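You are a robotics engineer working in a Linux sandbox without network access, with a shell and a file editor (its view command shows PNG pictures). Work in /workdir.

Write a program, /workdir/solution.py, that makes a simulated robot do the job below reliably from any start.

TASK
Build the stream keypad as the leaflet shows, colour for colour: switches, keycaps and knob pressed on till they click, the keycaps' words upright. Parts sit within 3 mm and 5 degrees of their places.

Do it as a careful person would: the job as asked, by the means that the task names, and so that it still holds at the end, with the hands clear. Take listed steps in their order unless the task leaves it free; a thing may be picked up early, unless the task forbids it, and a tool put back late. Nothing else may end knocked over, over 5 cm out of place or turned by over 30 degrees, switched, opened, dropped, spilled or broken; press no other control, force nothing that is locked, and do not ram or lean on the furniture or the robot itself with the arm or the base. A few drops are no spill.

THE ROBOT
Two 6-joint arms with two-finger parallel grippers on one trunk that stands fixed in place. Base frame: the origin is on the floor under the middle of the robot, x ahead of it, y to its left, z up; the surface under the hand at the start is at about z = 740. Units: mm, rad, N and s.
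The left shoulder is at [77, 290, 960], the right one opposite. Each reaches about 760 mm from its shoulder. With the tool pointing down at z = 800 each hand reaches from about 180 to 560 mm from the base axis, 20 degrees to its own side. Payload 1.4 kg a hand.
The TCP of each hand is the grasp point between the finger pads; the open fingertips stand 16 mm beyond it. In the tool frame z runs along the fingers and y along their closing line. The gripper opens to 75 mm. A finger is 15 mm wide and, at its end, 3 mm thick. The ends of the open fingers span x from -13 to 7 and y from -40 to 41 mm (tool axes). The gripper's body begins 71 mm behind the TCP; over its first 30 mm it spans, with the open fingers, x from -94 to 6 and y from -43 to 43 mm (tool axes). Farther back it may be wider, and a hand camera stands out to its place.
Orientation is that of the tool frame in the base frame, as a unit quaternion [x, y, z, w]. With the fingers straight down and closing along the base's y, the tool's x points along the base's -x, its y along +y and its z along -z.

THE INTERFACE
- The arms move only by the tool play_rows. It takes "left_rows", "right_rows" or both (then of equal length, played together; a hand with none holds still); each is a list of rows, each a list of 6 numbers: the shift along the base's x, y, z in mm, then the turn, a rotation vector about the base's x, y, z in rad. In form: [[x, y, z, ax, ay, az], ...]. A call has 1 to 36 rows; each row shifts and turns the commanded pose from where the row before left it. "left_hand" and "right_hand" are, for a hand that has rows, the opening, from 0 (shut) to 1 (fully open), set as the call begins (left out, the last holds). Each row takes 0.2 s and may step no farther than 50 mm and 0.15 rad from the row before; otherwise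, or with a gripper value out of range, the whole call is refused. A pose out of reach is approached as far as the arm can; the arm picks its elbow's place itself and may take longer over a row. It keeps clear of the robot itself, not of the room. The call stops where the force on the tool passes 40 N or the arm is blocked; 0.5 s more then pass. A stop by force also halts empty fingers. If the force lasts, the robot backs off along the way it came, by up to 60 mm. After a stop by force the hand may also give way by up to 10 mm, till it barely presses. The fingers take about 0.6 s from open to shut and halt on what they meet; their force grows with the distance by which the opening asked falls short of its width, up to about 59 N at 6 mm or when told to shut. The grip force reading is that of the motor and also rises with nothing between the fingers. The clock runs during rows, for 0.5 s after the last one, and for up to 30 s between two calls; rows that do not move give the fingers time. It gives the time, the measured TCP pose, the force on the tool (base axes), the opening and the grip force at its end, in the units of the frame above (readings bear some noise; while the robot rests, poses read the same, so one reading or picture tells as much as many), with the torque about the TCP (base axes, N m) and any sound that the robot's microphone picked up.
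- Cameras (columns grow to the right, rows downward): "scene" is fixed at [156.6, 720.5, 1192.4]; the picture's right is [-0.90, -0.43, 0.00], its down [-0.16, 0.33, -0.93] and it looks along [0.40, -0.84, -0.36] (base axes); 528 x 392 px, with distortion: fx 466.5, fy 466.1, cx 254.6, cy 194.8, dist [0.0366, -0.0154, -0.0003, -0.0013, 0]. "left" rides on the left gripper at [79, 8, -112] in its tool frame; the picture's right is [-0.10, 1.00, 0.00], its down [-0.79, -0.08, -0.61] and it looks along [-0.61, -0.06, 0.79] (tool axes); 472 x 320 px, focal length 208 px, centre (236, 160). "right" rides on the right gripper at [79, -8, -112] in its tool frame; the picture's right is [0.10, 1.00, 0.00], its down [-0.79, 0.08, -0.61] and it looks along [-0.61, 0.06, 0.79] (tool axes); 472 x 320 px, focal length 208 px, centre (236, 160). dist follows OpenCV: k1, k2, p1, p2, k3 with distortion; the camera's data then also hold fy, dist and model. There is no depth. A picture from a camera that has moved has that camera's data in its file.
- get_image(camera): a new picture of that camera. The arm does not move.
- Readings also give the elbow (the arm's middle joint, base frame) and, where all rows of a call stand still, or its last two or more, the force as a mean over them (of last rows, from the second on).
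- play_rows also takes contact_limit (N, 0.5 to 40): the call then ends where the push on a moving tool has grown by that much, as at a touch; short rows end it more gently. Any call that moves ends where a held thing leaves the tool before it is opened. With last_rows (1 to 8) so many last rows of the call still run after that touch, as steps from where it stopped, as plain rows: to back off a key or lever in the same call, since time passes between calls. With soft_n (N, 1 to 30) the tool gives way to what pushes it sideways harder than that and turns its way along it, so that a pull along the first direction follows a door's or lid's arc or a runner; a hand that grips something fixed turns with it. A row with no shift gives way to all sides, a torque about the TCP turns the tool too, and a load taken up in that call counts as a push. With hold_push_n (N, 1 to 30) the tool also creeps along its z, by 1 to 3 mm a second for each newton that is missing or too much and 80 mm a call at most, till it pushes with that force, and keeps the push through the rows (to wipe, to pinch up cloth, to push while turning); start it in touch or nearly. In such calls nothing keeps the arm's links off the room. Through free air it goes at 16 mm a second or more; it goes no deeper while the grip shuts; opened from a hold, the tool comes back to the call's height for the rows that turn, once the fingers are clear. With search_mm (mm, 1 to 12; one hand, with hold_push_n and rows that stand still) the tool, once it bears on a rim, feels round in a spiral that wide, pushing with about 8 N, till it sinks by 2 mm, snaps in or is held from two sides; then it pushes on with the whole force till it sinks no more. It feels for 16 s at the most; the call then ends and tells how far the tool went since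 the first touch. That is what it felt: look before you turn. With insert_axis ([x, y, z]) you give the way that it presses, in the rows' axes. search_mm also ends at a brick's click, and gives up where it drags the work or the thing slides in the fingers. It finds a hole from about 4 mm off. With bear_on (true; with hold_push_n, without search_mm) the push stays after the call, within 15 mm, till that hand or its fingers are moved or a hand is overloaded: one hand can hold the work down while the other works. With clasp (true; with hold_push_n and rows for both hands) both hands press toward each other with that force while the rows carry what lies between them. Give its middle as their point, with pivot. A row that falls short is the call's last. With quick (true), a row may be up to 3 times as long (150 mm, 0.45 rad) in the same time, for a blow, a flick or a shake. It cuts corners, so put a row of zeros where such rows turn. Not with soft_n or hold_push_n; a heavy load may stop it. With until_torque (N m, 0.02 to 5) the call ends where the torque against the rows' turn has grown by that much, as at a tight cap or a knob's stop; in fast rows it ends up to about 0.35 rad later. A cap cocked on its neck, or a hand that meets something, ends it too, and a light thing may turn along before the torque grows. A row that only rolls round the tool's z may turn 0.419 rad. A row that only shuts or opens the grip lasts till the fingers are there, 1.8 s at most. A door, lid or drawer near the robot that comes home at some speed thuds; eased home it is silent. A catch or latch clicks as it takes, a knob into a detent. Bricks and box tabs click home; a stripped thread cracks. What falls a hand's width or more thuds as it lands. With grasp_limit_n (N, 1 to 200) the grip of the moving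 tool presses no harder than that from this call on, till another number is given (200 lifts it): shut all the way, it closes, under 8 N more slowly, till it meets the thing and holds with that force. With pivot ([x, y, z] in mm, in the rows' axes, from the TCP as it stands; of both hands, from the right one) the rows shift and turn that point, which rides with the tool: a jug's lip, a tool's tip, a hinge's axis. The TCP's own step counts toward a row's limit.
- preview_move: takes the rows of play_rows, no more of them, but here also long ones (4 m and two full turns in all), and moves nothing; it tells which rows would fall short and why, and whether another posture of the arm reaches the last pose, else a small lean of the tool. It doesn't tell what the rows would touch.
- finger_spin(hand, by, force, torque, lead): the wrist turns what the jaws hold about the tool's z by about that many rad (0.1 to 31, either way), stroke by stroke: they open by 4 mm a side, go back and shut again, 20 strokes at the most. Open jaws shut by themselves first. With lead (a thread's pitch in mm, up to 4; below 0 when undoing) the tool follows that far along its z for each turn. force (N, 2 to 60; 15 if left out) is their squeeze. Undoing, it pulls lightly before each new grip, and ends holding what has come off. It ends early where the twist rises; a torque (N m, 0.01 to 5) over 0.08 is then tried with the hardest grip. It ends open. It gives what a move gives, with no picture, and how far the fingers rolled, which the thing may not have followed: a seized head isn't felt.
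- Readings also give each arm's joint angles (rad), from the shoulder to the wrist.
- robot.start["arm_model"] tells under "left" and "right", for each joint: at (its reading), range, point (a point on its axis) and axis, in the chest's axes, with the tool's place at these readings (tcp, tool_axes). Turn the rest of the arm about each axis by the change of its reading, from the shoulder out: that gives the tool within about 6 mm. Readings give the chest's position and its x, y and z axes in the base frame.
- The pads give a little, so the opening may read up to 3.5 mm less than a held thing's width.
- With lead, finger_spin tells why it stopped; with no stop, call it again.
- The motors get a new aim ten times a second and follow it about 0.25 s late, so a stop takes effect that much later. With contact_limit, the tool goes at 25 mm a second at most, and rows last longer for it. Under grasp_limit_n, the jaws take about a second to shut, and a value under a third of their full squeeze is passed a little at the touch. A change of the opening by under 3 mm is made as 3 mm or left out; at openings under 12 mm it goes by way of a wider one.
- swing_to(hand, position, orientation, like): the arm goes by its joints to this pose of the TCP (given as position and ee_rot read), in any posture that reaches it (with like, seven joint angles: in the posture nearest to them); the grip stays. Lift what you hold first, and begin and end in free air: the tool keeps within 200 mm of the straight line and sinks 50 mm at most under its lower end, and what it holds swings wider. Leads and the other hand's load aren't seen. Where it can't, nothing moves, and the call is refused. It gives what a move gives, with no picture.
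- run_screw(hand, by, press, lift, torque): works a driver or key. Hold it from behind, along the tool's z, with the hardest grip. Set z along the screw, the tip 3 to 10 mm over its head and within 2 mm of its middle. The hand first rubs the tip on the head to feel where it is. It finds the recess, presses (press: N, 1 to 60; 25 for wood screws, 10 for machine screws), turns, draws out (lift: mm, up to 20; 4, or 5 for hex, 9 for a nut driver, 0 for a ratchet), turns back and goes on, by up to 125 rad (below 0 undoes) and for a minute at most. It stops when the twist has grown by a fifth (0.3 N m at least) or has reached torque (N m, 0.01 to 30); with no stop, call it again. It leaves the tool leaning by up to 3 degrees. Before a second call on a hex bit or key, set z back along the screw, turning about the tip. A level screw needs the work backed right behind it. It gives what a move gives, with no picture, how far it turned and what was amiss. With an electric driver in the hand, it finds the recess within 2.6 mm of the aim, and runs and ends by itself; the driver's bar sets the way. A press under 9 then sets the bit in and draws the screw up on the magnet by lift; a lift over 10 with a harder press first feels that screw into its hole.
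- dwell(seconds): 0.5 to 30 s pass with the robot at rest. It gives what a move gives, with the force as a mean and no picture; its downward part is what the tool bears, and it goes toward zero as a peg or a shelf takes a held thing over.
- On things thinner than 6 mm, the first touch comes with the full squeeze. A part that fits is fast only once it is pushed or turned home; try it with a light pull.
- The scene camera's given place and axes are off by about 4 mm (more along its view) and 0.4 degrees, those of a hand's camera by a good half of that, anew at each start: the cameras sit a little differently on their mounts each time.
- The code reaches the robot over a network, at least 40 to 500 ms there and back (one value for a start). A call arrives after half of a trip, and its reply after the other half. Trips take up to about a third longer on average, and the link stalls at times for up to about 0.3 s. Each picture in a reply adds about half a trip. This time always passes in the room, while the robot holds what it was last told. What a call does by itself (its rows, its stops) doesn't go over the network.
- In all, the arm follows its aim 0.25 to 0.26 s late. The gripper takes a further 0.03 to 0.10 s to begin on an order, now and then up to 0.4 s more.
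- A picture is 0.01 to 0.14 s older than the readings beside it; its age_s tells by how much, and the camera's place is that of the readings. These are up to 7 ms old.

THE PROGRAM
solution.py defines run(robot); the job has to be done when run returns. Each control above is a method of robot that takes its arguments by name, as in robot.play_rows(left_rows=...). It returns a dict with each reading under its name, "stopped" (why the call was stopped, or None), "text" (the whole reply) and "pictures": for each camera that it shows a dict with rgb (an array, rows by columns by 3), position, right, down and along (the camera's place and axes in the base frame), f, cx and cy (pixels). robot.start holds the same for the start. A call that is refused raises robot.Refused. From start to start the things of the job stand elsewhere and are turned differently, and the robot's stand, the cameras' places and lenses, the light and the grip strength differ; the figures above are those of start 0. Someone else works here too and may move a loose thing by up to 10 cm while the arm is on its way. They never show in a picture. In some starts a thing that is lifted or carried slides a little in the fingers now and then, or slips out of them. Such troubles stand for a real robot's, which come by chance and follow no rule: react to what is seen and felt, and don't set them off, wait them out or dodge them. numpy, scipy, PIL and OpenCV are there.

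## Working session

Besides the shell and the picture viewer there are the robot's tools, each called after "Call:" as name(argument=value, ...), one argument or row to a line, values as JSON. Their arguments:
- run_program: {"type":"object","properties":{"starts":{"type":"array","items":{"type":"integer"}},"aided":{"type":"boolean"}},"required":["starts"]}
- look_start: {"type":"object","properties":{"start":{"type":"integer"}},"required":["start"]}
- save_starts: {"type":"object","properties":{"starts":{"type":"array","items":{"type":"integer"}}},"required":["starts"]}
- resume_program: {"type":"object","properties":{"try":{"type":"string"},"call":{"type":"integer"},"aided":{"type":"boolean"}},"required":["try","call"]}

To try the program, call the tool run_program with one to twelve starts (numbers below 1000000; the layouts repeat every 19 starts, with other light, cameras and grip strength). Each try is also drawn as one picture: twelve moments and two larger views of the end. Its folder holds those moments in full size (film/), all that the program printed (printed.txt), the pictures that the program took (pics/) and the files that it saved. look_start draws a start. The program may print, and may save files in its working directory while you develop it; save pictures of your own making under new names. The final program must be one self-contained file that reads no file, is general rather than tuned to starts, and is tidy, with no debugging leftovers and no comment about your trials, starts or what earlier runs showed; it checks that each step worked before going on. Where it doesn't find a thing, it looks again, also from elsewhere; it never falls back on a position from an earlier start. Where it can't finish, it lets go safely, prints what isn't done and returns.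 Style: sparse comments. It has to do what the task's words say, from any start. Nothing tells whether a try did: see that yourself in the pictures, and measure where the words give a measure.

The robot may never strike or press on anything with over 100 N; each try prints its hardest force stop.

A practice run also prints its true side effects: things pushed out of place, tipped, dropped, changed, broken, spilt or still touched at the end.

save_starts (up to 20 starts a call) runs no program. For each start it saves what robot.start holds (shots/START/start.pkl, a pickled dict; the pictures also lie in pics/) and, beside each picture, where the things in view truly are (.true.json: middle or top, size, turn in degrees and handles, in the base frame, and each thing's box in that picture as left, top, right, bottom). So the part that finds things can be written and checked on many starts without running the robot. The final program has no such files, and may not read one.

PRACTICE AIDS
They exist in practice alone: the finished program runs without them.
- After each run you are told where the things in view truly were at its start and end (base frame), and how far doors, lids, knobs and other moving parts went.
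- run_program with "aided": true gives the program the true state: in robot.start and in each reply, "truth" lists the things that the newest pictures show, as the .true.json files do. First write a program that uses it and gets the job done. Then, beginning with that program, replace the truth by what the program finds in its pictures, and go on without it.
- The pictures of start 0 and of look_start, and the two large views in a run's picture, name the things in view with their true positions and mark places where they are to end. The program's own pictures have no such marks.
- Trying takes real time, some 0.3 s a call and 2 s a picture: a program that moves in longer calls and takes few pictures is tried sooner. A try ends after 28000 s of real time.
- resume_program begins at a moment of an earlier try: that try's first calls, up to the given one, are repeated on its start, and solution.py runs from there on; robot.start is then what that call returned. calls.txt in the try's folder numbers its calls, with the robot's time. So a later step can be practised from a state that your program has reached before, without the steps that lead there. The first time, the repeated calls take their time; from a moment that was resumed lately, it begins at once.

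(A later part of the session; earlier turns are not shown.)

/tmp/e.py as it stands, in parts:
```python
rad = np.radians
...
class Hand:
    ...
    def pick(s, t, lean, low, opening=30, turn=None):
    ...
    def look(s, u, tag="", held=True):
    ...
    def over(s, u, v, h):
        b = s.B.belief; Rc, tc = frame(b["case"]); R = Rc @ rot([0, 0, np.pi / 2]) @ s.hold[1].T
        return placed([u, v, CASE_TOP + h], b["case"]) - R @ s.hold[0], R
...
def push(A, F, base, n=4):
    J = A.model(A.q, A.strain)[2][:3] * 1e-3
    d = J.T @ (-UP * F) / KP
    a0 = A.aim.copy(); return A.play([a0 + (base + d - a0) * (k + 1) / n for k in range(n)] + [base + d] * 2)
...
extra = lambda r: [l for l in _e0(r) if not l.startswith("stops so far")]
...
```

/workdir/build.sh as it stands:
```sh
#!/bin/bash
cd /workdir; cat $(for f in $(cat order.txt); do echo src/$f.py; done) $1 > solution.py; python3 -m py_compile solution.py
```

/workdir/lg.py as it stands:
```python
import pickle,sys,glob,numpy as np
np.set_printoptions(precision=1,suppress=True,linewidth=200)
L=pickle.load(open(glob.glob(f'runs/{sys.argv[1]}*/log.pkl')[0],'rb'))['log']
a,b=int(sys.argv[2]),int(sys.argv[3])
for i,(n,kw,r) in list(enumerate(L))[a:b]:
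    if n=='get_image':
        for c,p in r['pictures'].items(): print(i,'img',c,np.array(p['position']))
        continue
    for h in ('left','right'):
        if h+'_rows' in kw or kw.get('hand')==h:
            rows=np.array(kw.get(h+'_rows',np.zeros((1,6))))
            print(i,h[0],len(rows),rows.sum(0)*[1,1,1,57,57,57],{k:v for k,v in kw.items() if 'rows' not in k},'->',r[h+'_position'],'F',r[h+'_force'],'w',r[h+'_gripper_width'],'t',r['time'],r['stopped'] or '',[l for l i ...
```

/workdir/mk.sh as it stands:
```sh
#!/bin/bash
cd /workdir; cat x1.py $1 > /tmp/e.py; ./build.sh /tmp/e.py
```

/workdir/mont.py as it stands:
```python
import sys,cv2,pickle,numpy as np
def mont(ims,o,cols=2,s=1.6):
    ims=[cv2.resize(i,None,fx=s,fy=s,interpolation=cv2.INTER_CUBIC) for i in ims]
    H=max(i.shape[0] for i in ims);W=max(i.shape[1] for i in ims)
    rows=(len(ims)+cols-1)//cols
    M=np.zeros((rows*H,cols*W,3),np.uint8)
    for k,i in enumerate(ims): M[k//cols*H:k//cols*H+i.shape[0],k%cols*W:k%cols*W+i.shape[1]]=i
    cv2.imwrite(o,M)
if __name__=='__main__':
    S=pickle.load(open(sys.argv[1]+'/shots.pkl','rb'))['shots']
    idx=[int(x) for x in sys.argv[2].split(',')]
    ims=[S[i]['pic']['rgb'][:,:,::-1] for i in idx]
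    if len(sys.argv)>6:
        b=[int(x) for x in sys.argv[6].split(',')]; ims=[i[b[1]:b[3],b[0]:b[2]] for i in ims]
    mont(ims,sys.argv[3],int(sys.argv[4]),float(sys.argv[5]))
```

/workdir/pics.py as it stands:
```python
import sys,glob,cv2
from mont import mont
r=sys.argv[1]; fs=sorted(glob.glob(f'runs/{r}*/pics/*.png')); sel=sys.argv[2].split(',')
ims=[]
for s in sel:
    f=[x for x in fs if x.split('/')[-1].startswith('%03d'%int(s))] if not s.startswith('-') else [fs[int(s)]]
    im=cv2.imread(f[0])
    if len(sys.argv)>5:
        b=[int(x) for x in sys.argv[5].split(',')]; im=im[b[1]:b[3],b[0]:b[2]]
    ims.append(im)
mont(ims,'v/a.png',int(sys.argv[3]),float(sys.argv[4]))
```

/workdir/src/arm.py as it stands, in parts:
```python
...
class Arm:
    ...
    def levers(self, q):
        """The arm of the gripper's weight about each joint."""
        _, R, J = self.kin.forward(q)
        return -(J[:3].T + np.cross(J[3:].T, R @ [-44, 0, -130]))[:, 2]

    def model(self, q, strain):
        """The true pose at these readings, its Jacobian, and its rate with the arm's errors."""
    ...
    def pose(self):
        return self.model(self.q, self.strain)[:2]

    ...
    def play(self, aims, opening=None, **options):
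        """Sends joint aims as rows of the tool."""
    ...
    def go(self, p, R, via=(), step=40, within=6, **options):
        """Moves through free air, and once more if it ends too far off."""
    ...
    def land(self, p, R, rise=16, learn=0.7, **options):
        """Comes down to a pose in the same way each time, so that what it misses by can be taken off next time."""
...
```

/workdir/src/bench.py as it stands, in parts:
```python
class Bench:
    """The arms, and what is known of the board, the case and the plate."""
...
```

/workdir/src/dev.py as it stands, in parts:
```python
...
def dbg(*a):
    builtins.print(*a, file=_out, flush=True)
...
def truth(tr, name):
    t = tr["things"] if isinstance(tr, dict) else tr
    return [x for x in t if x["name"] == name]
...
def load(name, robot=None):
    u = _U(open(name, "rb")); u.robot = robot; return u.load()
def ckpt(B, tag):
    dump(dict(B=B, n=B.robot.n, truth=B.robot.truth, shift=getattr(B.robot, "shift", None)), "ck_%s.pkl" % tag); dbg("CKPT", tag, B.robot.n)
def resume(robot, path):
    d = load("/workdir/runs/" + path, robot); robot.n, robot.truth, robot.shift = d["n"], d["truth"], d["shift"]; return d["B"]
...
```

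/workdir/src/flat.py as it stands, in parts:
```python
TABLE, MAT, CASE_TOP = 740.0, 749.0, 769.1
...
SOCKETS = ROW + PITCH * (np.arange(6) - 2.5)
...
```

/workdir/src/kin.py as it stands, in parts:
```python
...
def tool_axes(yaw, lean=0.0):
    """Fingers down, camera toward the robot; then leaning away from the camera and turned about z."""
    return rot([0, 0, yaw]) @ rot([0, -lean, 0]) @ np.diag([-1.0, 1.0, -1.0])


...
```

```bash
cd /workdir && cat runs/024_start4/out.txt | grep -v "^right\|^chest" | cut -c1-250; cat runs/024_start4/printed.txt | tail -20
```

```text
at part [-1.93  1.09 -1.79  0.36  0.55  0.14]
gripped 16.8 [-0.91  0.26 17.94] [-0.33 -0.53 -0.38] [-1.43 -0.36  5.29]
above    off [-1.65 -3.56 44.13] [-0.5  0.4  0.1] (201, 165) F [-3.4  1.2  0.1] w 0.0 ([321.0, 143.0, 745.0], -147.0, 0, [740.0, 751.0]) [] 
hover    off [-3.14 -0.21 23.02] [-0.2  0.3  0.3] (200, 169) F [0.7 0.  1.2] w 0.0 ([321.0, 143.0, 745.0], -147.0, 0, [740.0, 751.0]) [] 
hover    off [-1.55 -1.28 18.47] [-0.1  0.2 -0.2] (201, 176) F [-0.5 -0.2  2. ] w 0.0 ([321.0, 143.0, 745.0], -147.0, 0, [740.0, 751.0]) [] 
hover    off [ 0.83  2.34 25.58] [ 0.5 -0.4  0.1] (202, 173) F [-0.3 -0.4  1.8] w 0.0 ([367.0, -178.0, 754.0], -142.0, 0, [749.0, 760.0]) [] 
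CKPT cap 188
0,3      off [-0.66  1.2  14.53] [-0.3  0.1  0. ] (200, 175) F [ 3.1 -3.3  8.1] w 0.0 ([367.0, -178.0, 754.0], -142.0, 0, [749.0, 760.0]) [] 
0,2      off [-0.53  0.7  14.32] [-0.   0.1  0.1] (200, 176) F [ 0.2 -1.7  5.4] w 0.0 ([367.0, -178.0, 754.0], -142.0, 0, [749.0, 760.0]) [] 
0,1      off [-1.48 -0.55 13.84] [-0.2  0.1  0. ] (199, 173) F [ 2.4 -3.3  7.8] w 0.0 ([367.0, -178.0, 754.0], -142.0, 0, [749.0, 760.0]) [] 
0,0      off [-0.74 -1.15 13.65] [-0.2  0.2 -0.1] (199, 176) F [ 1.9 -1.9  6.5] w 0.0 ([367.0, -178.0, 754.0], -142.0, 0, [749.0, 760.0]) [] 
0,-1     off [-2.05 -2.34 13.19] [-0.3  0.4 -0.1] (199, 177) F [-2.2 -0.1  5.7] w 0.0 ([321.0, 143.0, 745.0], -147.0, 0, [740.0, 751.0]) [] 
0,-2     off [-1.44 -2.69 12.93] [-0.2  0.2 -0. ] (199, 181) F [ 2.  -2.1  7.4] w 0.0 ([367.0, -178.0, 754.0], -142.0, 0, [749.0, 760.0]) [] 
0,-3     off [-1.28 -4.04 12.39] [-0.3  0.2  0.1] (199, 179) F [ 0.6 -0.6  5.1] w 0.0 ([367.0, -178.0, 754.0], -142.0, 0, [749.0, 760.0]) [] 
3,0      off [ 1.63 -0.61 13.76] [-0.3  0.2  0.1] (201, 177) F [ 1.7 -2.8  6.3] w 0.0 ([367.0, -178.0, 754.0], -142.0, 0, [749.0, 760.0]) [] 
2,0      off [-0.22 -0.96 13.72] [-0.3  0.2  0. ] (199, 177) F [ 0.4 -0.7  6.2] w 0.0 ([367.0, -178.0, 754.0], -142.0, 0, [749.0, 760.0]) [] 
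1,0      off [-1.63 -1.68 13.46] [-0.5  0.3  0. ] (199, 178) F [-1.6 -0.2  6. ] w 0.0 ([367.0, -178.0, 754.0], -142.0, 0, [749.0, 760.0]) [] 
0,0      off [-1.68 -0.56 13.81] [-0.2  0.1 -0.2] (199, 175) F [ 0.4 -1.5  7. ] w 0.0 ([367.0, -178.0, 754.0], -142.0, 0, [749.0, 760.0]) [] 
-1,0     off [-3.31  0.59 13.6 ] [-0.3  0.2 -0.2] (200, 176) F [ 3.7 -1.9  6.6] w 0.0 ([321.0, 143.0, 745.0], -147.0, 0, [740.0, 751.0]) [] 
-2,0     off [-2.93 -0.43 13.56] [-0.1  0.1 -0.1] (199, 179) F [ 1.9 -1.6  8. ] w 0.0 ([321.0, 143.0, 745.0], -147.0, 0, [740.0, 751.0]) [] 
```

```bash
cd /workdir && python3 lg.py 024_start4 0 22 | cut -c1-200; python3 pics.py 024 -21,-20,-19,-18 2 4 160,70,330,200; ls runs/024_start4/pics | head -12
```

```text
0 l 10 [-222.6  116.6  -42.9    0.7    3.1  -22.6] {'left_hand': 0.4} -> [304.5, 134.1, 806.0] F [2.9, -0.6, -1.3] w 30.0 t 229.0  ['stops so far: 3']
1 l 11 [ -4.    8.6 -43.6   1.3   1.7   1. ] {} -> [303.8, 134.8, 771.4] F [0.6, -1.5, 1.8] w 30.0 t 231.8  ['stops so far: 3']
2 img left [205.6 182.9 854.7]
3 l 11 [-4.   1.   1.4 -0.3  0.8  0.7] {} -> [298.9, 135.9, 772.1] F [-0.8, -0.6, 1.9] w 30.0 t 234.7  ['stops so far: 3']
4 img left [201.6 183.2 856.7]
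5 l 11 [ -0.5   0.3 -18.3  -0.    0.2  -0.7] {} -> [297.4, 137.0, 754.4] F [-1.0, 0.1, 6.0] w 30.0 t 237.6  ['stops so far: 3']
6 l 4 [0. 0. 0. 0. 0. 0.] {'left_hand': 0.0} -> [297.7, 136.1, 754.4] F [-0.9, -0.4, 6.4] w 16.8 t 239.2  ['stops so far: 3']
7 img left [201.7 185.  839.7]
8 l 4 [ 4.  -5.1 62.5 -0.3 -1.7  0.2] {} -> [295.3, 137.1, 802.5] F [0.6, -0.5, -2.0] w 16.8 t 240.7  ['stops so far: 3']
9 l 3 [ 3.2  0.3  2.5 -0.1 -0.1  1. ] {} -> [297.9, 136.4, 805.7] F [0.4, -0.1, -2.3] w 16.8 t 241.9  ['stops so far: 3']
10 l 3 [-3.8  1.2 32.9  0.3  0.2 -0.5] {} -> [296.0, 137.8, 838.6] F [-0.7, 1.0, -1.7] w 0.0 t 243.1 stopped in row 3 (left hand): the held thing left the tool; the commanded pose is now the measured 
11 l 9 [ 224.8 -116.1   -3.5    0.6    0.4   21.9] {} -> [519.9, 14.9, 843.2] F [-7.7, 3.8, -0.6] w 0.0 t 245.5  ['stops so far: 3']
12 l 3 [-0.1 -7.5 -7.7  0.5 -0.8 -2.3] {} -> [519.0, 14.1, 835.8] F [-1.9, 1.0, 0.8] w 0.0 t 246.7  ['stops so far: 3']
13 l 3 [ -1.8  10.9 -10.9   1.    1.5   0.8] {} -> [517.3, 18.8, 829.1] F [-3.4, 1.2, 0.1] w 0.0 t 247.8  ['stops so far: 3']
14 img left [410.8  28.5 915.4]
15 l 11 [  0.6  -1.3 -23.4  -1.    0.3  -0.1] {} -> [520.3, 19.5, 807.9] F [0.7, 0.0, 1.2] w 0.0 t 250.7  ['stops so far: 3']
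16 img left [413.6  28.8 893.8]
17 l 11 [-0.  -2.3 -1.5 -0.2 -0.1 -0.2] {} -> [519.3, 18.0, 803.5] F [-0.5, -0.2, 2.0] w 0.0 t 253.7  ['stops so far: 3']
18 img left [412.3  28.4 889.4]
19 l 11 [ 0.9 -1.   1.8 -0.1 -0.1  0.1] {} -> [522.6, 15.7, 810.3] F [-0.3, -0.4, 1.8] w 0.0 t 256.8  ['stops so far: 3']
20 img left [415.1  26.5 895. ]
21 l 11 [  0.9   0.7 -15.3   0.3   0.3  -0.1] {} -> [521.9, 17.2, 799.2] F [3.1, -3.3, 8.1] w 0.0 t 259.7  ['stops so far: 3']
204_left.json
204_left.png
207_left.json
207_left.png
209_left.json
209_left.png
213_left.json
213_left.png
220_left.json
220_left.png
223_left.json
223_left.png
```

View /workdir/v/a.png

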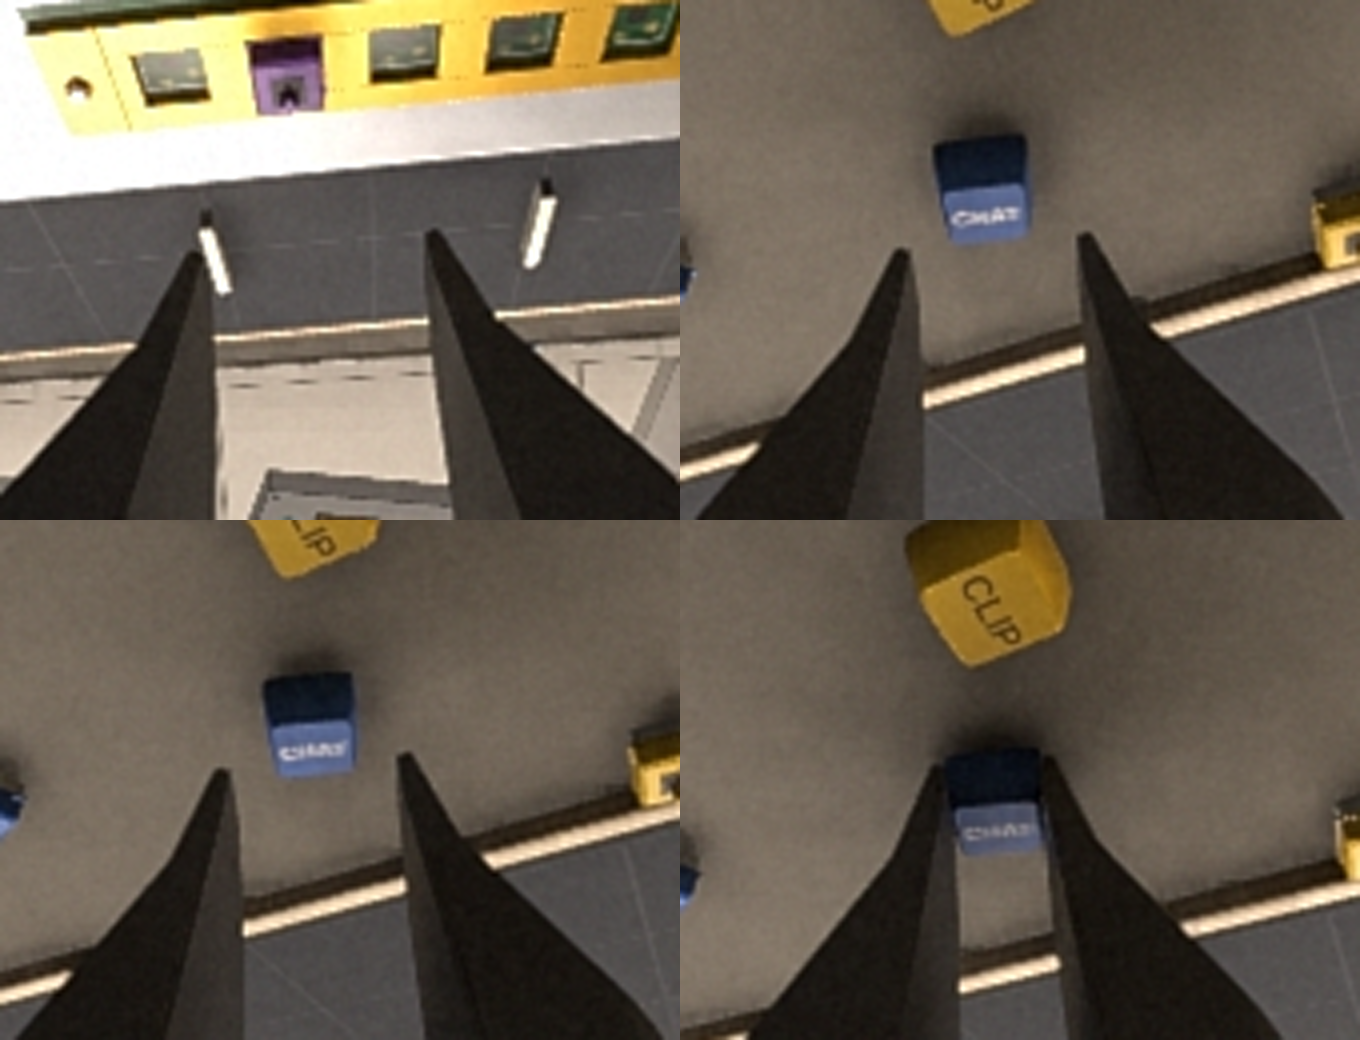

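```bash
cd /workdir && cat > e13.py <<'EOF'
def main(robot):
    Bench.things = things
    B = resume(robot, "024_start4/ck_cap.pkl"); A = B.H.A; u = SOCKETS[4]; lean = rad(20); H = B.H
    t = dict(centre=[321, 143, 745], yaw=-147, foot_top_z=[740])
    for i in range(3):
        H.pick(t, lean, 3.5, turn=None)
        p, R = A.pose(); A.go(np.r_[p[:2], 840], R); dbg(A.width, extra(A.reply))
        if A.width > 10: break
        B.look(A); t = min(truth(robot.truth, "stream keycap"), key=lambda x: np.linalg.norm(np.array(x["centre"]) - t["centre"])); dbg(t)
    A.go(*H.over(u, 0, 45)); H.look(u, "above"); assert A.width > 10
    for i in range(3): A.land(*H.over(u, 0, 21), learn=0.5); H.look(u, "hover")
    ckpt(B, "cap")
    for du, dv in ((0, 3), (0, 2), (0, 1), (0, 0), (0, -1), (0, -2), (0, -3), (3, 0), (2, 0), (1, 0), (0, 0), (-1, 0), (-2, 0)):
        A.land(*H.over(u + du, dv, 9), learn=0, rise=20); H.look(u, "%d,%d" % (du, dv))
EOF
./mk.sh e13.py
```

```text
(no output)
```

Call:
resume_program(
  try="024_start4",
  call=188,
  aided=true,
)

```text
start 4: the program crashed; ended at 326 s after 54 calls; force stops 0; side effects: none; picture: runs/025_start4/film.png
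truly, at the start (base frame, mm): keypad case middle [527.0, 30.0, 766.0], turned -90.0 degrees; switch plate middle [617.0, 30.0, 759.0], turned -90.0 degrees; keypad switch middle [439.0, -204.0, 757.0], turned -138.0 degrees; stream keycap middle [267.0, 13.0, 745.0], turned -77.0 degrees; keypad switch middle [349.0, 193.0, 748.0], turned 176.0 degrees; stream keycap middle [367.0, -178.0, 754.0], turned -142.0 degrees; keypad switch middle [292.0, 58.0, 748.0], turned 21.0 degrees; stream keycap middle [383.0, 257.0, 754.0], turned 34.0 degrees; keypad switch middle [271.0, -122.0, 748.0], turned -12.0 degrees; stream keycap middle [377.0, -222.0, 754.0], turned -45.0 degrees; keypad switch middle [484.0, 234.0, 757.0], turned -130.0 degrees; stream keycap middle [306.0, 131.0, 745.0], turned 69.0 degrees; keypad switch middle [309.0, -56.0, 748.0], turned -164.0 degrees; stream keycap middle [262.0, 151.0, 745.0], turned 0.0 degrees; volume knob middle [482.0, -189.0, 757.0], turned -52.0 degrees; keypad work board middle [522.0, 30.0, 748.0], turned -90.0 degrees
truly, at the end (base frame, mm): keypad case middle [527.0, 30.0, 766.0], turned -90.0 degrees; switch plate middle [528.0, 47.0, 771.0], turned -90.0 degrees; keypad switch middle [439.0, -204.0, 757.0], turned -139.0 degrees; stream keycap middle [267.0, 13.0, 745.0], turned -77.0 degrees; keypad switch middle [349.0, 193.0, 748.0], turned 176.0 degrees; stream keycap middle [367.0, -178.0, 754.0], turned -142.0 degrees; keypad switch middle [292.0, 58.0, 748.0], turned 21.0 degrees; stream keycap middle [383.0, 257.0, 754.0], turned 34.0 degrees; keypad switch middle [271.0, -122.0, 748.0], turned -12.0 degrees; stream keycap middle [377.0, -222.0, 754.0], turned -45.0 degrees; keypad switch middle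 [527.0, 11.0, 777.0], turned -90.0 degrees; stream keycap middle [607.0, -54.0, 754.0], turned 71.0 degrees; keypad switch middle [309.0, -56.0, 748.0], turned -164.0 degrees; stream keycap middle [262.0, 151.0, 745.0], turned 0.0 degrees; volume knob middle [482.0, -189.0, 757.0], turned -52.0 degrees; keypad work board middle [522.0, 30.0, 748.0], turned -90.0 degrees
Traceback (most recent call last):
  File "solution.py", line 772, in run
    main(spy)
    ~~~~^^^^^
  File "solution.py", line 862, in main
    A.go(*H.over(u, 0, 45)); H.look(u, "above"); assert A.width > 10
                                                        ^^^^^^^^^^^^
AssertionError
```

```bash
cd /workdir && cat runs/025_start4/out.txt | grep -v "^right\|^chest" | cut -c1-250; cat runs/025_start4/printed.txt | tail -20
```

```text
at part [ 0.83  0.76  0.25 -0.1  -0.   -0.03]
gripped 0.0 [-3.9  -1.32 21.14] [-0.56  0.04 -1.58] [-0.03 -0.54  1.8 ]
0.0 []
{'name': 'stream keycap', 'centre': [262.0, 151.0, 745.0], 'size': [18.0, 18.0, 11.0], 'yaw': 0.0, 'tilt': 0, 'foot_top_z': [740.0, 751.0]}
at part [-3.78  2.76 27.4   0.56  0.26  0.12]
gripped 0.0 [ 5.65 -3.57 46.12] [ 0.55 -0.65 -0.27] [-1.14 -0.39  1.7 ]
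0.0 []
{'name': 'stream keycap', 'centre': [262.0, 151.0, 745.0], 'size': [18.0, 18.0, 11.0], 'yaw': 0.0, 'tilt': 0, 'foot_top_z': [740.0, 751.0]}
at part [-6.52  4.57 27.16  0.72  0.99  0.08]
gripped 0.0 [ 3.78 -5.66 46.21] [ 0.6  -0.89 -0.36] [-0.52 -0.97  1.64]
0.0 []
{'name': 'stream keycap', 'centre': [262.0, 151.0, 745.0], 'size': [18.0, 18.0, 11.0], 'yaw': 0.0, 'tilt': 0, 'foot_top_z': [740.0, 751.0]}
above    off [  2.59   5.25 106.93] [ 3.5 -2.3  0.2] (171, 146) F [-1.4  1.   0.5] w 0.0 ([607.0, -54.0, 754.0], 71.0, 180, [749.0, 760.0]) [] 
Traceback (most recent call last):
  File "solution.py", line 772, in run
    main(spy)
    ~~~~^^^^^
  File "solution.py", line 862, in main
    A.go(*H.over(u, 0, 45)); H.look(u, "above"); assert A.width > 10
                                                        ^^^^^^^^^^^^
AssertionError
```

```bash
cd /workdir && python3 lg.py 025_start4 0 8 | cut -c1-200; sed -n 165,195p runs/025_start4/calls.txt | tr '\n' ';'; echo; sed -n 165,195p runs/024_start4/calls.txt | tr '\n' ';'; python3 - <<'EOF'
import pickle
d=pickle.load(open('/workdir/runs/025_start4/log.pkl','rb'))
s=d['start']; print(s['text'] if 'text' in s else s.keys()); print(s.get('truth'))
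EOF
```

```text
0 l 11 [-196.7  126.7   21.7   -3.1   -5.3  -56.2] {'left_hand': 0.4} -> [323.6, 145.8, 818.3] F [2.4, -1.4, -1.1] w 29.8 t 259.7  ['stops so far: 3']
1 l 3 [-10.    5.4 -15.8   1.3   2.4  -0.4] {'left_hand': 0.4} -> [318.7, 148.5, 812.3] F [0.7, -1.5, 1.7] w 29.8 t 260.9  ['stops so far: 3']
2 l 11 [ -0.4   0.9 -31.8  -0.   -0.1   0.1] {} -> [318.6, 148.5, 780.3] F [-1.0, -0.7, 2.0] w 29.8 t 263.6  ['stops so far: 3']
3 img left [268.9 249.2 859.2]
4 l 11 [-3.6  2.  -3.   0.2  0.4  0.5] {} -> [315.0, 151.2, 777.2] F [0.0, -1.6, 2.1] w 29.8 t 266.6  ['stops so far: 3']
5 img left [263.9 251.1 856.7]
6 l 11 [ -1.1   1.4 -19.    0.2   0.3   1.2] {} -> [315.4, 153.2, 757.9] F [0.5, -0.7, 2.3] w 29.8 t 269.5  ['stops so far: 3']
7 l 4 [0. 0. 0. 0. 0. 0.] {'left_hand': 0.0} -> [314.6, 153.6, 757.3] F [-0.1, -0.2, 1.8] w 0.0 t 271.1  ['stops so far: 3']
165 224.9 s play_rows;166 226.3 s play_rows;167 226.3 s get_image;168 229.0 s play_rows;169 231.8 s play_rows;170 231.8 s get_image;171 234.7 s play_rows;172 234.8 s get_image;173 237.6 s play_rows;174 239.2 s play_rows;175 239.2 s get_image;176 240.7 s play_rows;177 241.9 s play_rows;178 243.0 s play_rows;179 245.4 s play_rows;180 246.6 s play_rows;181 247.8 s play_rows;182 247.9 s get_image;183 250.7 s play_rows;184 250.8 s get_image;185 253.6 s play_rows;186 253.7 s get_image;187 256.7 s play_rows;188 256.8 s get_image;189 259.7 s play_rows;190 260.9 s play_rows;191 263.6 s play_rows;192 263.7 s get_image;193 266.6 s play_rows;194 266.6 s get_image;195 269.5 s play_rows;
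165 224.9 s play_rows;166 226.3 s play_rows;167 226.3 s get_image;168 229.0 s play_rows;169 231.8 s play_rows;170 231.8 s get_image;171 234.7 s play_rows;172 234.8 s get_image;173 237.6 s play_rows;174 239.2 s play_rows;175 239.2 s get_image;176 240.7 s play_rows;177 241.9 s play_rows;178 243.1 s play_rows;179 245.5 s play_rows;180 246.7 s play_rows;181 247.8 s play_rows;182 247.9 s get_image;183 250.7 s play_rows;184 250.8 s get_image;185 253.7 s play_rows;186 253.7 s get_image;187 256.8 s play_rows;188 256.8 s get_image;189 259.7 s play_rows;190 259.8 s get_image;191 262.8 s play_rows;192 262.9 s get_image;193 265.9 s play_rows;194 266.0 s get_image;195 269.1 s play_rows;taken
[{'name': 'keypad case', 'centre': [527.0, 30.0, 766.0], 'size': [220.0, 80.0, 34.0], 'yaw': -90.0, 'tilt': 0, 'foot_top_z': [749.0, 783.0]}, {'name': 'switch plate', 'centre': [528.0, 47.0, 771.0], 'size': [172.0, 28.0, 5.0], 'yaw': -90.0, 'tilt': 0, 'foot_top_z': [769.0, 774.0]}, {'name': 'keypad switch', 'centre': [439.0, -204.0, 757.0], 'size': [16.0, 16.0, 17.0], 'yaw': -139.0, 'tilt': 0, 'foot_top_z': [749.0, 766.0]}, {'name': 'stream keycap', 'centre': [267.0, 13.0, 745.0], 'size': [18.0, 18.0, 11.0], 'yaw': -77.0, 'tilt': 0, 'foot_top_z': [740.0, 751.0]}, {'name': 'keypad switch', 'centre': [349.0, 193.0, 748.0], 'size': [16.0, 16.0, 17.0], 'yaw': 176.0, 'tilt': 0, 'foot_top_z': [740.0, 757.0]}, {'name': 'stream keycap', 'centre': [367.0, -178.0, 754.0], 'size': [18.0, 18.0, 11.0], 'yaw': -142.0, 'tilt': 0, 'foot_top_z': [749.0, 760.0]}, {'name': 'keypad switch', 'centre': [292.0, 58.0, 748.0], 'size': [16.0, 16.0, 17.0], 'yaw': 21.0, 'tilt': 0, 'foot_top_z': [740.0, 757.0]}, {'name': 'stream keycap', 'centre': [383.0, 257.0, 754.0], 'size': [18.0, 18.0, 11.0], 'yaw': 34.0, 'tilt': 0, 'foot_top_z':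 [749.0, 760.0]}, {'name': 'keypad switch', 'centre': [271.0, -122.0, 748.0], 'size': [16.0, 16.0, 17.0], 'yaw': -12.0, 'tilt': 0, 'foot_top_z': [740.0, 757.0]}, {'name': 'stream keycap', 'centre': [377.0, -222.0, 754.0], 'size': [18.0, 18.0, 11.0], 'yaw': -45.0, 'tilt': 0, 'foot_top_z': [749.0, 760.0]}, {'name': 'keypad switch', 'centre': [527.0, 11.0, 777.0], 'size': [16.0, 16.0, 17.0], 'yaw': -90.0, 'tilt': 0, 'foot_top_z': [769.0, 786.0]}, {'name': 'stream keycap', 'centre': [531.0, 8.0, 807.0], 'size': [18.0, 18.0, 11.0], 'yaw': 90.0, 'tilt': 2, 'foot_top_z': [801.0, 812.0]}, {'name': 'keypad switch', 'centre': [309.0, -56.0, 748.0], 'size': [16.0, 16.0, 17.0], 'yaw': -164.0, 'tilt': 0, 'foot_top_z': [740.0, 757.0]}, {'name': 'stream keycap', 'centre': [262.0, 151.0, 745.0], 'size': [18.0, 18.0, 11.0], 'yaw': 0.0, 'tilt': 0, 'foot_top_z': [740.0, 751.0]}, {'name': 'volume knob', 'centre': [482.0, -189.0, 757.0], 'size': [22.0, 22.0, 17.0], 'yaw': -52.0, 'tilt': 0, 'foot_top_z': [749.0, 766.0]}, {'name': 'keypad work board', 'centre': [522.0, 30.0, 748.0], 'size': [550.0, 320.0, 17.0], 'yaw': -90.0, 'tilt': 0, 'foot_top_z': [740.0, 757.0]}]
```

View /workdir/runs/025_start4/film.png

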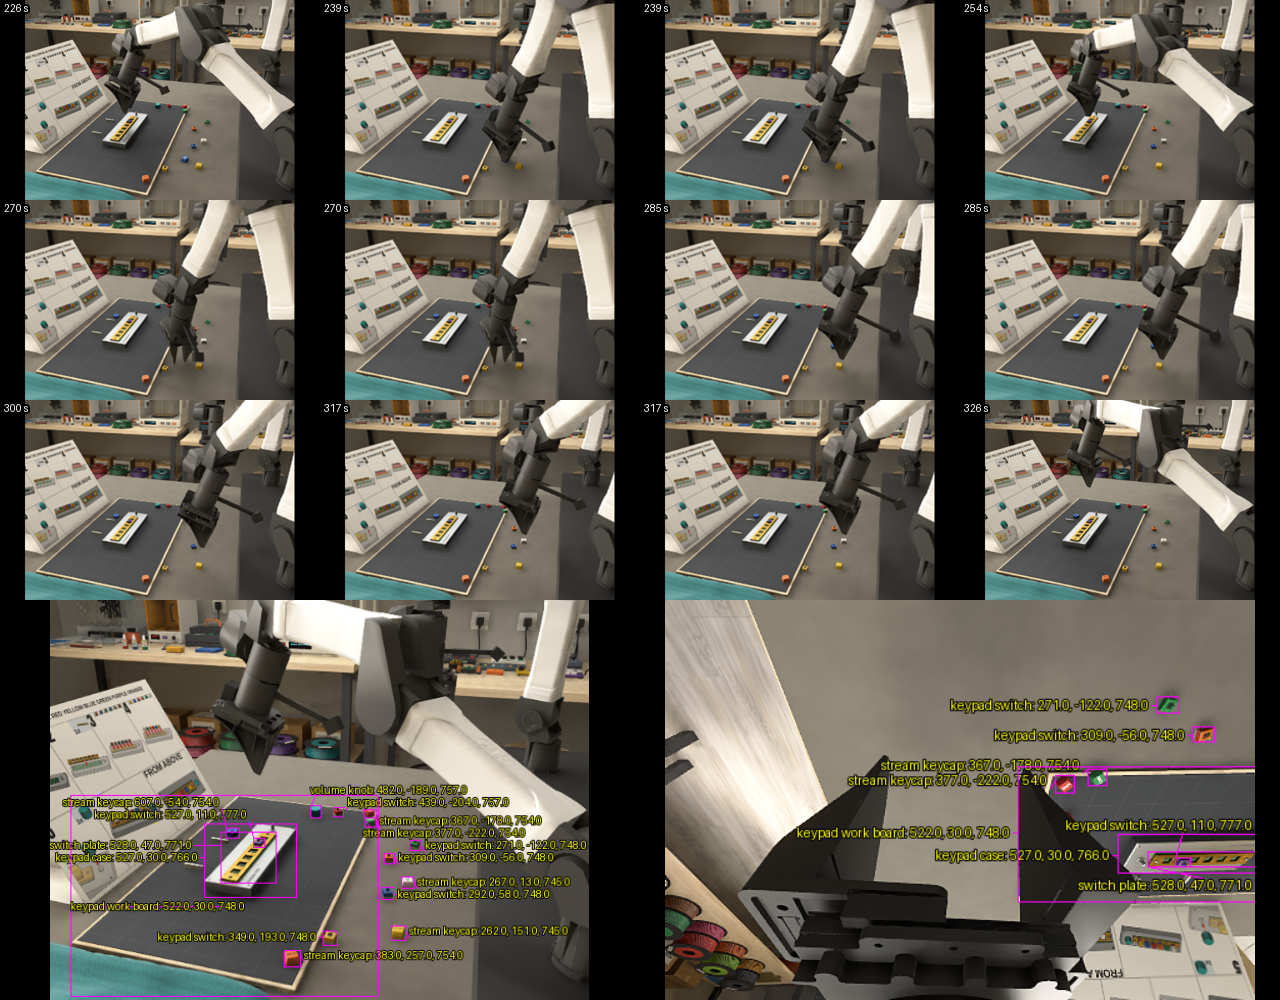

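```bash
cd /workdir && cat > e13.py <<'EOF'
def main(robot):
    Bench.things = things
    B = resume(robot, "024_start4/ck_cap.pkl"); A = B.H.A; u = SOCKETS[4]; H = B.H
    A.land(*H.over(u, 0, 23), learn=0.3); assert A.width > 10
    for i in range(2): A.land(*H.over(u, 0, 21), learn=0.5); H.look(u, "hover")
    ckpt(B, "cap")
    for du, dv in ((0, 3), (0, 2), (0, 1), (0, 0), (0, -1), (0, -2), (0, -3), (3, 0), (2, 0), (1, 0), (0, 0), (-1, 0), (-2, 0)):
        A.land(*H.over(u + du, dv, 9), learn=0, rise=20); H.look(u, "%d,%d" % (du, dv))
EOF
./mk.sh e13.py
```

```text
(no output)
```

Call:
resume_program(
  try="024_start4",
  call=188,
  aided=true,
)

```text
start 4: the program ran to its end; ended at 306 s after 31 calls; force stops 0; side effects: keypad key4 is still touched; picture: runs/026_start4/film.png
truly, at the start (base frame, mm): keypad case middle [527.0, 30.0, 766.0], turned -90.0 degrees; switch plate middle [617.0, 30.0, 759.0], turned -90.0 degrees; keypad switch middle [439.0, -204.0, 757.0], turned -138.0 degrees; stream keycap middle [267.0, 13.0, 745.0], turned -77.0 degrees; keypad switch middle [349.0, 193.0, 748.0], turned 176.0 degrees; stream keycap middle [367.0, -178.0, 754.0], turned -142.0 degrees; keypad switch middle [292.0, 58.0, 748.0], turned 21.0 degrees; stream keycap middle [383.0, 257.0, 754.0], turned 34.0 degrees; keypad switch middle [271.0, -122.0, 748.0], turned -12.0 degrees; stream keycap middle [377.0, -222.0, 754.0], turned -45.0 degrees; keypad switch middle [484.0, 234.0, 757.0], turned -130.0 degrees; stream keycap middle [306.0, 131.0, 745.0], turned 69.0 degrees; keypad switch middle [309.0, -56.0, 748.0], turned -164.0 degrees; stream keycap middle [262.0, 151.0, 745.0], turned 0.0 degrees; volume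 knob middle [482.0, -189.0, 757.0], turned -52.0 degrees; keypad work board middle [522.0, 30.0, 748.0], turned -90.0 degrees
truly, at the end (base frame, mm): keypad case middle [527.0, 30.0, 766.0], turned -90.0 degrees; switch plate middle [527.0, 47.0, 771.0], turned -90.0 degrees; keypad switch middle [439.0, -204.0, 757.0], turned -139.0 degrees; stream keycap middle [267.0, 13.0, 745.0], turned -77.0 degrees; keypad switch middle [349.0, 193.0, 748.0], turned 176.0 degrees; stream keycap middle [367.0, -178.0, 754.0], turned -142.0 degrees; keypad switch middle [292.0, 58.0, 748.0], turned 21.0 degrees; stream keycap middle [383.0, 257.0, 754.0], turned 34.0 degrees; keypad switch middle [271.0, -122.0, 748.0], turned -12.0 degrees; stream keycap middle [377.0, -222.0, 754.0], turned -45.0 degrees; keypad switch middle [527.0, 11.0, 777.0], turned -91.0 degrees; stream keycap middle [527.0, 11.0, 788.0], turned 90.0 degrees; keypad switch middle [309.0, -56.0, 748.0], turned -164.0 degrees; stream keycap middle [262.0, 151.0, 745.0], turned 0.0 degrees; volume knob middle [482.0, -189.0, 757.0], turned -52.0 degrees; keypad work board middle [522.0, 30.0, 748.0], turned -90.0 degrees
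```

```bash
cd /workdir && cat runs/026_start4/out.txt | grep -v "^right\|^chest" | cut -c1-250; cat runs/026_start4/printed.txt | tail -20
```

```text
hover    off [ 1.98  1.69 25.86] [0.7 0.2 0. ] (196, 165) F [ 0.  -1.   2.1] w 16.8 ([529.0, 9.0, 800.0], 90.0, 1, [795.0, 806.0]) [] 
hover    off [ 0.62  1.45 23.54] [0.6 0.  0.1] (194, 167) F [ 0.3 -0.1  2.3] w 16.8 ([528.0, 10.0, 798.0], 90.0, 1, [793.0, 804.0]) [] 
CKPT cap 193
0,3      off [-0.04  3.31 16.62] [0.3 0.1 0.1] (194, 166) F [ 2.  -2.3  6.8] w 16.8 ([530.0, 11.0, 791.0], 90.0, 1, [786.0, 797.0]) [] 
0,2      off [-0.12  0.77 13.19] [-0.3 -0.1  0. ] (187, 161) F [-0.7 -1.2  4.8] w 16.8 ([528.0, 11.0, 788.0], 90.0, 0, [782.0, 793.0]) [] 
0,1      off [ 0.17  0.77 13.19] [0.1 0.1 0. ] (187, 162) F [-0.6 -0.4  5.4] w 16.8 ([528.0, 11.0, 788.0], 90.0, 0, [782.0, 793.0]) [] 
0,0      off [-0.23  0.73 13.21] [0.2 0.  0.2] (187, 163) F [ 1.5 -1.6  6.7] w 16.8 ([528.0, 11.0, 788.0], 90.0, 0, [782.0, 793.0]) [] 
0,-1     off [-0.26  0.42 13.23] [0.3 0.1 0.1] (187, 164) F [ 1.6 -1.9  4.3] w 16.8 ([527.0, 11.0, 788.0], 90.0, 1, [782.0, 794.0]) [] 
0,-2     off [-0.64 -3.11 16.53] [-0.1  0.2 -0.2] (186, 164) F [-1.8 -0.3  6.3] w 16.8 ([524.0, 11.0, 791.0], 90.0, 0, [786.0, 797.0]) [] 
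0,-3     off [-1.25 -5.16 16.44] [-0.4  0.4 -0.1] (184, 163) F [-2.4  1.   5. ] w 16.8 ([522.0, 12.0, 791.0], 90.0, 0, [786.0, 797.0]) [] 
3,0      off [ 2.6  -1.23 16.48] [-0.3  0.4 -0.1] (190, 167) F [ 1.1 -1.7  6.7] w 16.8 ([526.0, 8.0, 791.0], 90.0, 1, [786.0, 797.0]) [] 
2,0      off [ 0.15  0.55 13.17] [0.2 0.4 0.1] (187, 164) F [ 2.5 -2.9  7.3] w 16.8 ([527.0, 10.0, 788.0], 90.0, 1, [782.0, 794.0]) [] 
1,0      off [ 0.01  0.43 13.2 ] [0.2 0.3 0.2] (187, 166) F [ 4.2 -2.4  6.8] w 16.8 ([527.0, 10.0, 788.0], 90.0, 1, [782.0, 794.0]) [] 
0,0      off [-0.04  0.42 13.26] [ 0.   0.2 -0.2] (187, 168) F [-0.1  0.   5.6] w 16.8 ([527.0, 10.0, 788.0], 89.0, 1, [782.0, 794.0]) [] 
-1,0     off [ 0.1   0.33 13.3 ] [-0.  -0.  -0.2] (187, 168) F [-0.2 -1.2  5. ] w 16.8 ([527.0, 10.0, 788.0], 90.0, 1, [782.0, 794.0]) [] 
-2,0     off [-0.22  0.3  13.28] [ 0.2 -0.  -0. ] (187, 166) F [ 1.8 -2.1  4.7] w 16.8 ([527.0, 11.0, 788.0], 90.0, 1, [782.0, 794.0]) [] 
```

```bash
cd /workdir && cat > e13.py <<'EOF'
def main(robot):
    Bench.things = things
    B = resume(robot, "026_start4/ck_cap.pkl"); A = B.H.A; u = SOCKETS[4]; H = B.H
    A.land(*H.over(u, 0, 10), learn=0, rise=20); H.look(u, "on")
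    base = A.aim.copy()
    for F in (3, 6, 9, 12, 16, 19):
        push(A, F, base); H.look(u, "F%d" % F)
        if extra(A.reply): break
    for F in (0, -6, -9, -12, -15):
        push(A, F, base); H.look(u, "F%d" % F)
        if H.world[0][2] > CASE_TOP + 17: break
    A.go(*H.over(u, 0, 40)); H.look(u, "up"); ckpt(B, "up")
EOF
./mk.sh e13.py
```

```text
(no output)
```

Call:
resume_program(
  try="026_start4",
  call=193,
  aided=true,
)

```text
start 4: the program ran to its end; ended at 289 s after 23 calls; force stops 0; side effects: keypad key4 is still touched; picture: runs/027_start4/film.png
truly, at the start (base frame, mm): keypad case middle [527.0, 30.0, 766.0], turned -90.0 degrees; switch plate middle [617.0, 30.0, 759.0], turned -90.0 degrees; keypad switch middle [439.0, -204.0, 757.0], turned -138.0 degrees; stream keycap middle [267.0, 13.0, 745.0], turned -77.0 degrees; keypad switch middle [349.0, 193.0, 748.0], turned 176.0 degrees; stream keycap middle [367.0, -178.0, 754.0], turned -142.0 degrees; keypad switch middle [292.0, 58.0, 748.0], turned 21.0 degrees; stream keycap middle [383.0, 257.0, 754.0], turned 34.0 degrees; keypad switch middle [271.0, -122.0, 748.0], turned -12.0 degrees; stream keycap middle [377.0, -222.0, 754.0], turned -45.0 degrees; keypad switch middle [484.0, 234.0, 757.0], turned -130.0 degrees; stream keycap middle [306.0, 131.0, 745.0], turned 69.0 degrees; keypad switch middle [309.0, -56.0, 748.0], turned -164.0 degrees; stream keycap middle [262.0, 151.0, 745.0], turned 0.0 degrees; volume knob middle [482.0, -189.0, 757.0], turned -52.0 degrees; keypad work board middle [522.0, 30.0, 748.0], turned -90.0 degrees
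truly, at the end (base frame, mm): keypad case middle [528.0, 30.0, 766.0], turned -90.0 degrees; switch plate middle [528.0, 47.0, 771.0], turned -90.0 degrees; keypad switch middle [439.0, -204.0, 757.0], turned -139.0 degrees; stream keycap middle [267.0, 13.0, 745.0], turned -77.0 degrees; keypad switch middle [349.0, 193.0, 748.0], turned 176.0 degrees; stream keycap middle [367.0, -178.0, 754.0], turned -142.0 degrees; keypad switch middle [292.0, 58.0, 748.0], turned 21.0 degrees; stream keycap middle [383.0, 257.0, 754.0], turned 34.0 degrees; keypad switch middle [271.0, -122.0, 748.0], turned -12.0 degrees; stream keycap middle [377.0, -222.0, 754.0], turned -45.0 degrees; keypad switch middle [527.0, 11.0, 777.0], turned -90.0 degrees; stream keycap middle [528.0, 10.0, 818.0], turned 89.0 degrees; keypad switch middle [309.0, -56.0, 748.0], turned -164.0 degrees; stream keycap middle [262.0, 151.0, 745.0], turned 0.0 degrees; volume knob middle [482.0, -189.0, 757.0], turned -52.0 degrees; keypad work board middle [522.0, 30.0, 748.0], turned -90.0 degrees
```

```bash
cd /workdir && cat runs/027_start4/out.txt | grep -v "^right\|^chest" | cut -c1-250; cat runs/027_start4/printed.txt | tail -20
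```

```text
on       off [-2.15 -3.86 16.57] [-0.6  0.7 -0.2] (187, 163) F [ 2.9 -2.1  8. ] w 16.8 ([523.0, 13.0, 791.0], 90.0, 1, [786.0, 797.0]) [] 
F3       off [-2.14 -3.82 16.54] [-0.5  0.7 -0.3] (187, 160) F [ 1.3 -1.7 10. ] w 16.8 ([523.0, 13.0, 791.0], 89.0, 0, [786.0, 797.0]) [] 
F6       off [-2.13 -3.81 16.48] [-0.5  0.6 -0.3] (187, 162) F [-1.9  0.6 12. ] w 16.8 ([523.0, 13.0, 791.0], 89.0, 1, [786.0, 797.0]) [] 
F9       off [-2.12 -3.79 16.41] [-0.5  0.5 -0.3] (187, 161) F [-4.8  2.2 13.2] w 16.8 ([523.0, 13.0, 791.0], 89.0, 1, [786.0, 797.0]) [] 
F12      off [-2.24 -3.82 15.27] [-0.5  0.4 -0.3] (186, 165) F [-4.3  2.1 16.4] w 16.8 ([523.0, 13.0, 791.0], 89.0, 6, [784.0, 797.0]) [] 
F16      off [-2.31 -3.8  14.81] [-0.5  0.3 -0.3] (186, 168) F [-3.3  1.1 19.5] w 16.8 ([523.0, 13.0, 791.0], 89.0, 8, [784.0, 797.0]) [] 
F19      off [-2.29 -3.72 13.35] [-0.5  0.2 -0.3] (185, 164) F [-1.5  0.2 22.9] w 16.8 ([522.0, 13.0, 790.0], 89.0, 14, [783.0, 798.0]) [] 
F0       off [-2.28 -3.65 13.35] [-0.7  0.3 -0.3] (185, 162) F [-5.3  2.4  5.2] w 16.8 ([522.0, 13.0, 790.0], 89.0, 14, [783.0, 798.0]) [] 
F-6      off [ 2.81  4.48 16.61] [ 1.  -0.8 -0.3] (194, 166) F [-3.9  1.9 -0.5] w 16.8 ([530.0, 8.0, 793.0], 89.0, 16, [785.0, 801.0]) [] 
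F-9      off [ 9.81 15.48 26.83] [ 3.3 -2.3 -0.3] (197, 166) F [-1.9  1.4 -1. ] w 16.8 ([541.0, 1.0, 803.0], 89.0, 19, [795.0, 812.0]) [] 
up       off [ 0.27  2.24 41.61] [ 0.4 -0.1  0.2] (200, 167) F [ 6.8 -5.3 -0.4] w 16.8 ([528.0, 11.0, 818.0], 89.0, 16, [811.0, 826.0]) [] 
CKPT up 216
```

```bash
cd /workdir && cat > e14.py <<'EOF'
def main(robot):
    Bench.things = things
    B = resume(robot, "023_start4/ck_s3.pkl"); A = B.H.A
    R = tool_axes(0, rad(20)); p = np.array([480, 60, 830.0])
    A.go(p, R); A.land(p, R); A.land(p, R)
    J = A.model(A.q, A.strain)[2]; dbg(J[:3]); dbg("levers", A.levers(A.q), "aim-q", (A.aim - A.q) * 1e3)
    for j, step, n in ((0, 2, 10), (4, 4, 9), (3, 4, 12), (2, 4, 12), (1, 4, 12)):
        for sign in (1, -1):
            q0 = A.q.copy(); out = []
            for i in range(n + (4 if sign < 0 else 0)):
                a = A.aim.copy(); a[j] += sign * step * 1e-3; A.play([a]); out.append("%.0f:%.1f" % ((A.aim - A.q)[j] * 1e3, (A.q - q0)[j] * 1e3))
            dbg(j, sign, " ".join(out), "| others", ((A.q - q0) * 1e3).round(1))
EOF
./mk.sh e14.py
```

```text
(no output)
```

Call:
resume_program(
  try="023_start4",
  call=167,
  aided=true,
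)

```text
start 4: the program ran to its end; ended at 335 s after 133 calls; force stops 0; side effects: none; picture: runs/028_start4/film.png
truly, at the start (base frame, mm): keypad case middle [527.0, 30.0, 766.0], turned -90.0 degrees; switch plate middle [617.0, 30.0, 759.0], turned -90.0 degrees; keypad switch middle [439.0, -204.0, 757.0], turned -138.0 degrees; stream keycap middle [267.0, 13.0, 745.0], turned -77.0 degrees; keypad switch middle [349.0, 193.0, 748.0], turned 176.0 degrees; stream keycap middle [367.0, -178.0, 754.0], turned -142.0 degrees; keypad switch middle [292.0, 58.0, 748.0], turned 21.0 degrees; stream keycap middle [383.0, 257.0, 754.0], turned 34.0 degrees; keypad switch middle [271.0, -122.0, 748.0], turned -12.0 degrees; stream keycap middle [377.0, -222.0, 754.0], turned -45.0 degrees; keypad switch middle [484.0, 234.0, 757.0], turned -130.0 degrees; stream keycap middle [306.0, 131.0, 745.0], turned 69.0 degrees; keypad switch middle [309.0, -56.0, 748.0], turned -164.0 degrees; stream keycap middle [262.0, 151.0, 745.0], turned 0.0 degrees; volume knob middle [482.0, -189.0, 757.0], turned -52.0 degrees; keypad work board middle [522.0, 30.0, 748.0], turned -90.0 degrees
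truly, at the end (base frame, mm): keypad case middle [527.0, 30.0, 766.0], turned -90.0 degrees; switch plate middle [528.0, 47.0, 771.0], turned -90.0 degrees; keypad switch middle [439.0, -204.0, 757.0], turned -139.0 degrees; stream keycap middle [267.0, 13.0, 745.0], turned -77.0 degrees; keypad switch middle [349.0, 193.0, 748.0], turned 176.0 degrees; stream keycap middle [367.0, -178.0, 754.0], turned -142.0 degrees; keypad switch middle [292.0, 58.0, 748.0], turned 21.0 degrees; stream keycap middle [383.0, 257.0, 754.0], turned 34.0 degrees; keypad switch middle [271.0, -122.0, 748.0], turned -12.0 degrees; stream keycap middle [377.0, -222.0, 754.0], turned -45.0 degrees; keypad switch middle [527.0, 11.0, 777.0], turned -90.0 degrees; stream keycap middle [306.0, 131.0, 745.0], turned 69.0 degrees; keypad switch middle [309.0, -56.0, 748.0], turned -164.0 degrees; stream keycap middle [262.0, 151.0, 745.0], turned 0.0 degrees; volume knob middle [482.0, -189.0, 757.0], turned -52.0 degrees; keypad work board middle [522.0, 30.0, 748.0], turned -90.0 degrees
```

```bash
cd /workdir && cat runs/028_start4/out.txt | cut -c1-300; cat runs/028_start4/printed.txt | tail -20
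```

```text
[[-240.31 -110.73 -271.3  -207.75   83.52    0.03]
 [-419.87   65.91  161.49  123.67  145.18  -44.02]
 [  -0.   -463.69 -277.17  -35.98    7.9    -0.  ]]
levers [ -0.   460.49 270.6   28.98  -4.63  -0.01] aim-q [-6.86  7.11 -3.68 -7.94 -9.93 -6.78]
0 1 -5:0.1 -3:0.1 -2:0.9 -0:1.5 2:1.3 3:2.4 4:2.9 5:4.1 7:4.3 8:5.2 | others [ 5.2  4.1  6.9 -2.7 -4.1 -3. ]
0 -1 6:-0.0 4:-0.3 4:-1.8 2:-2.4 1:-2.9 -0:-4.0 -1:-4.6 -3:-5.4 -5:-5.5 -6:-5.7 -8:-5.8 -5:-10.6 -7:-10.9 -7:-13.1 | others [-13.1   7.   -2.3   0.7   0.4  -6.1]
4 1 -2:0.1 2:-0.4 4:1.5 8:1.5 10:3.4 14:3.5 13:8.5 17:8.7 14:15.7 | others [-3.2 -0.3  1.7 -3.1 15.7  2.1]
4 -1 8:1.9 6:0.1 2:0.0 -2:0.0 -6:0.1 -8:-1.8 -9:-4.8 -13:-4.9 -13:-8.8 -12:-13.7 -12:-17.6 -13:-21.2 -13:-25.2 | others [ -1.6   2.9  -2.5   2.1 -25.2   0. ]
3 1 -1:-0.3 4:-0.8 7:-0.0 11:0.2 16:-0.6 16:2.7 20:2.8 24:2.8 19:12.3 20:15.2 22:17.5 24:19.5 | others [-0.8  0.2  3.6 19.5 -6.7 -2.1]
3 -1 17:2.4 11:4.3 7:4.4 3:4.3 0:3.3 -4:4.1 -9:4.4 -12:3.9 -12:-0.6 -18:1.3 -20:-0.1 -19:-5.6 -18:-10.8 -20:-12.5 -17:-19.4 -21:-19.6 | others [  0.1   1.8  -1.7 -19.6  -0.    2.1]
2 1 -6:0.4 -2:0.9 2:0.5 -0:6.9 4:7.0 -1:15.2 3:15.3 4:18.8 2:24.6 5:25.8 3:31.8 2:36.8 | others [ -0.1  -0.1  36.8 -17.2   0.   -2.1]
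2 -1 -0:-1.8 -4:-1.8 -8:-1.9 -12:-2.1 -16:-2.3 -19:-3.2 -11:-14.9 -14:-16.0 -18:-16.2 -15:-23.5 -18:-23.7 -22:-24.6 -20:-29.9 -13:-41.6 -16:-41.9 -20:-42.2 | others [ -1.1   2.2 -42.2   1.1  -1.    2.1]
1 1 -7:-0.2 -3:0.3 1:0.3 4:1.0 5:4.1 9:4.0 -1:17.8 3:17.9 4:21.3 7:22.1 -4:37.1 0:37.1 | others [-0.9 37.1 -2.7  0.3  0.3 -0.1]
1 -1 -4:0.1 -8:-0.0 -12:-0.2 -16:0.2 -20:-0.2 -23:-0.4 -27:-1.0 -31:-0.8 -34:-1.7 -38:-2.2 -42:-2.1 -46:-2.2 -50:-2.3 -52:-3.6 -54:-5.5 -51:-12.8 | others [  1.2 -12.8  -3.8  -1.4  -0.4  -2. ]
```

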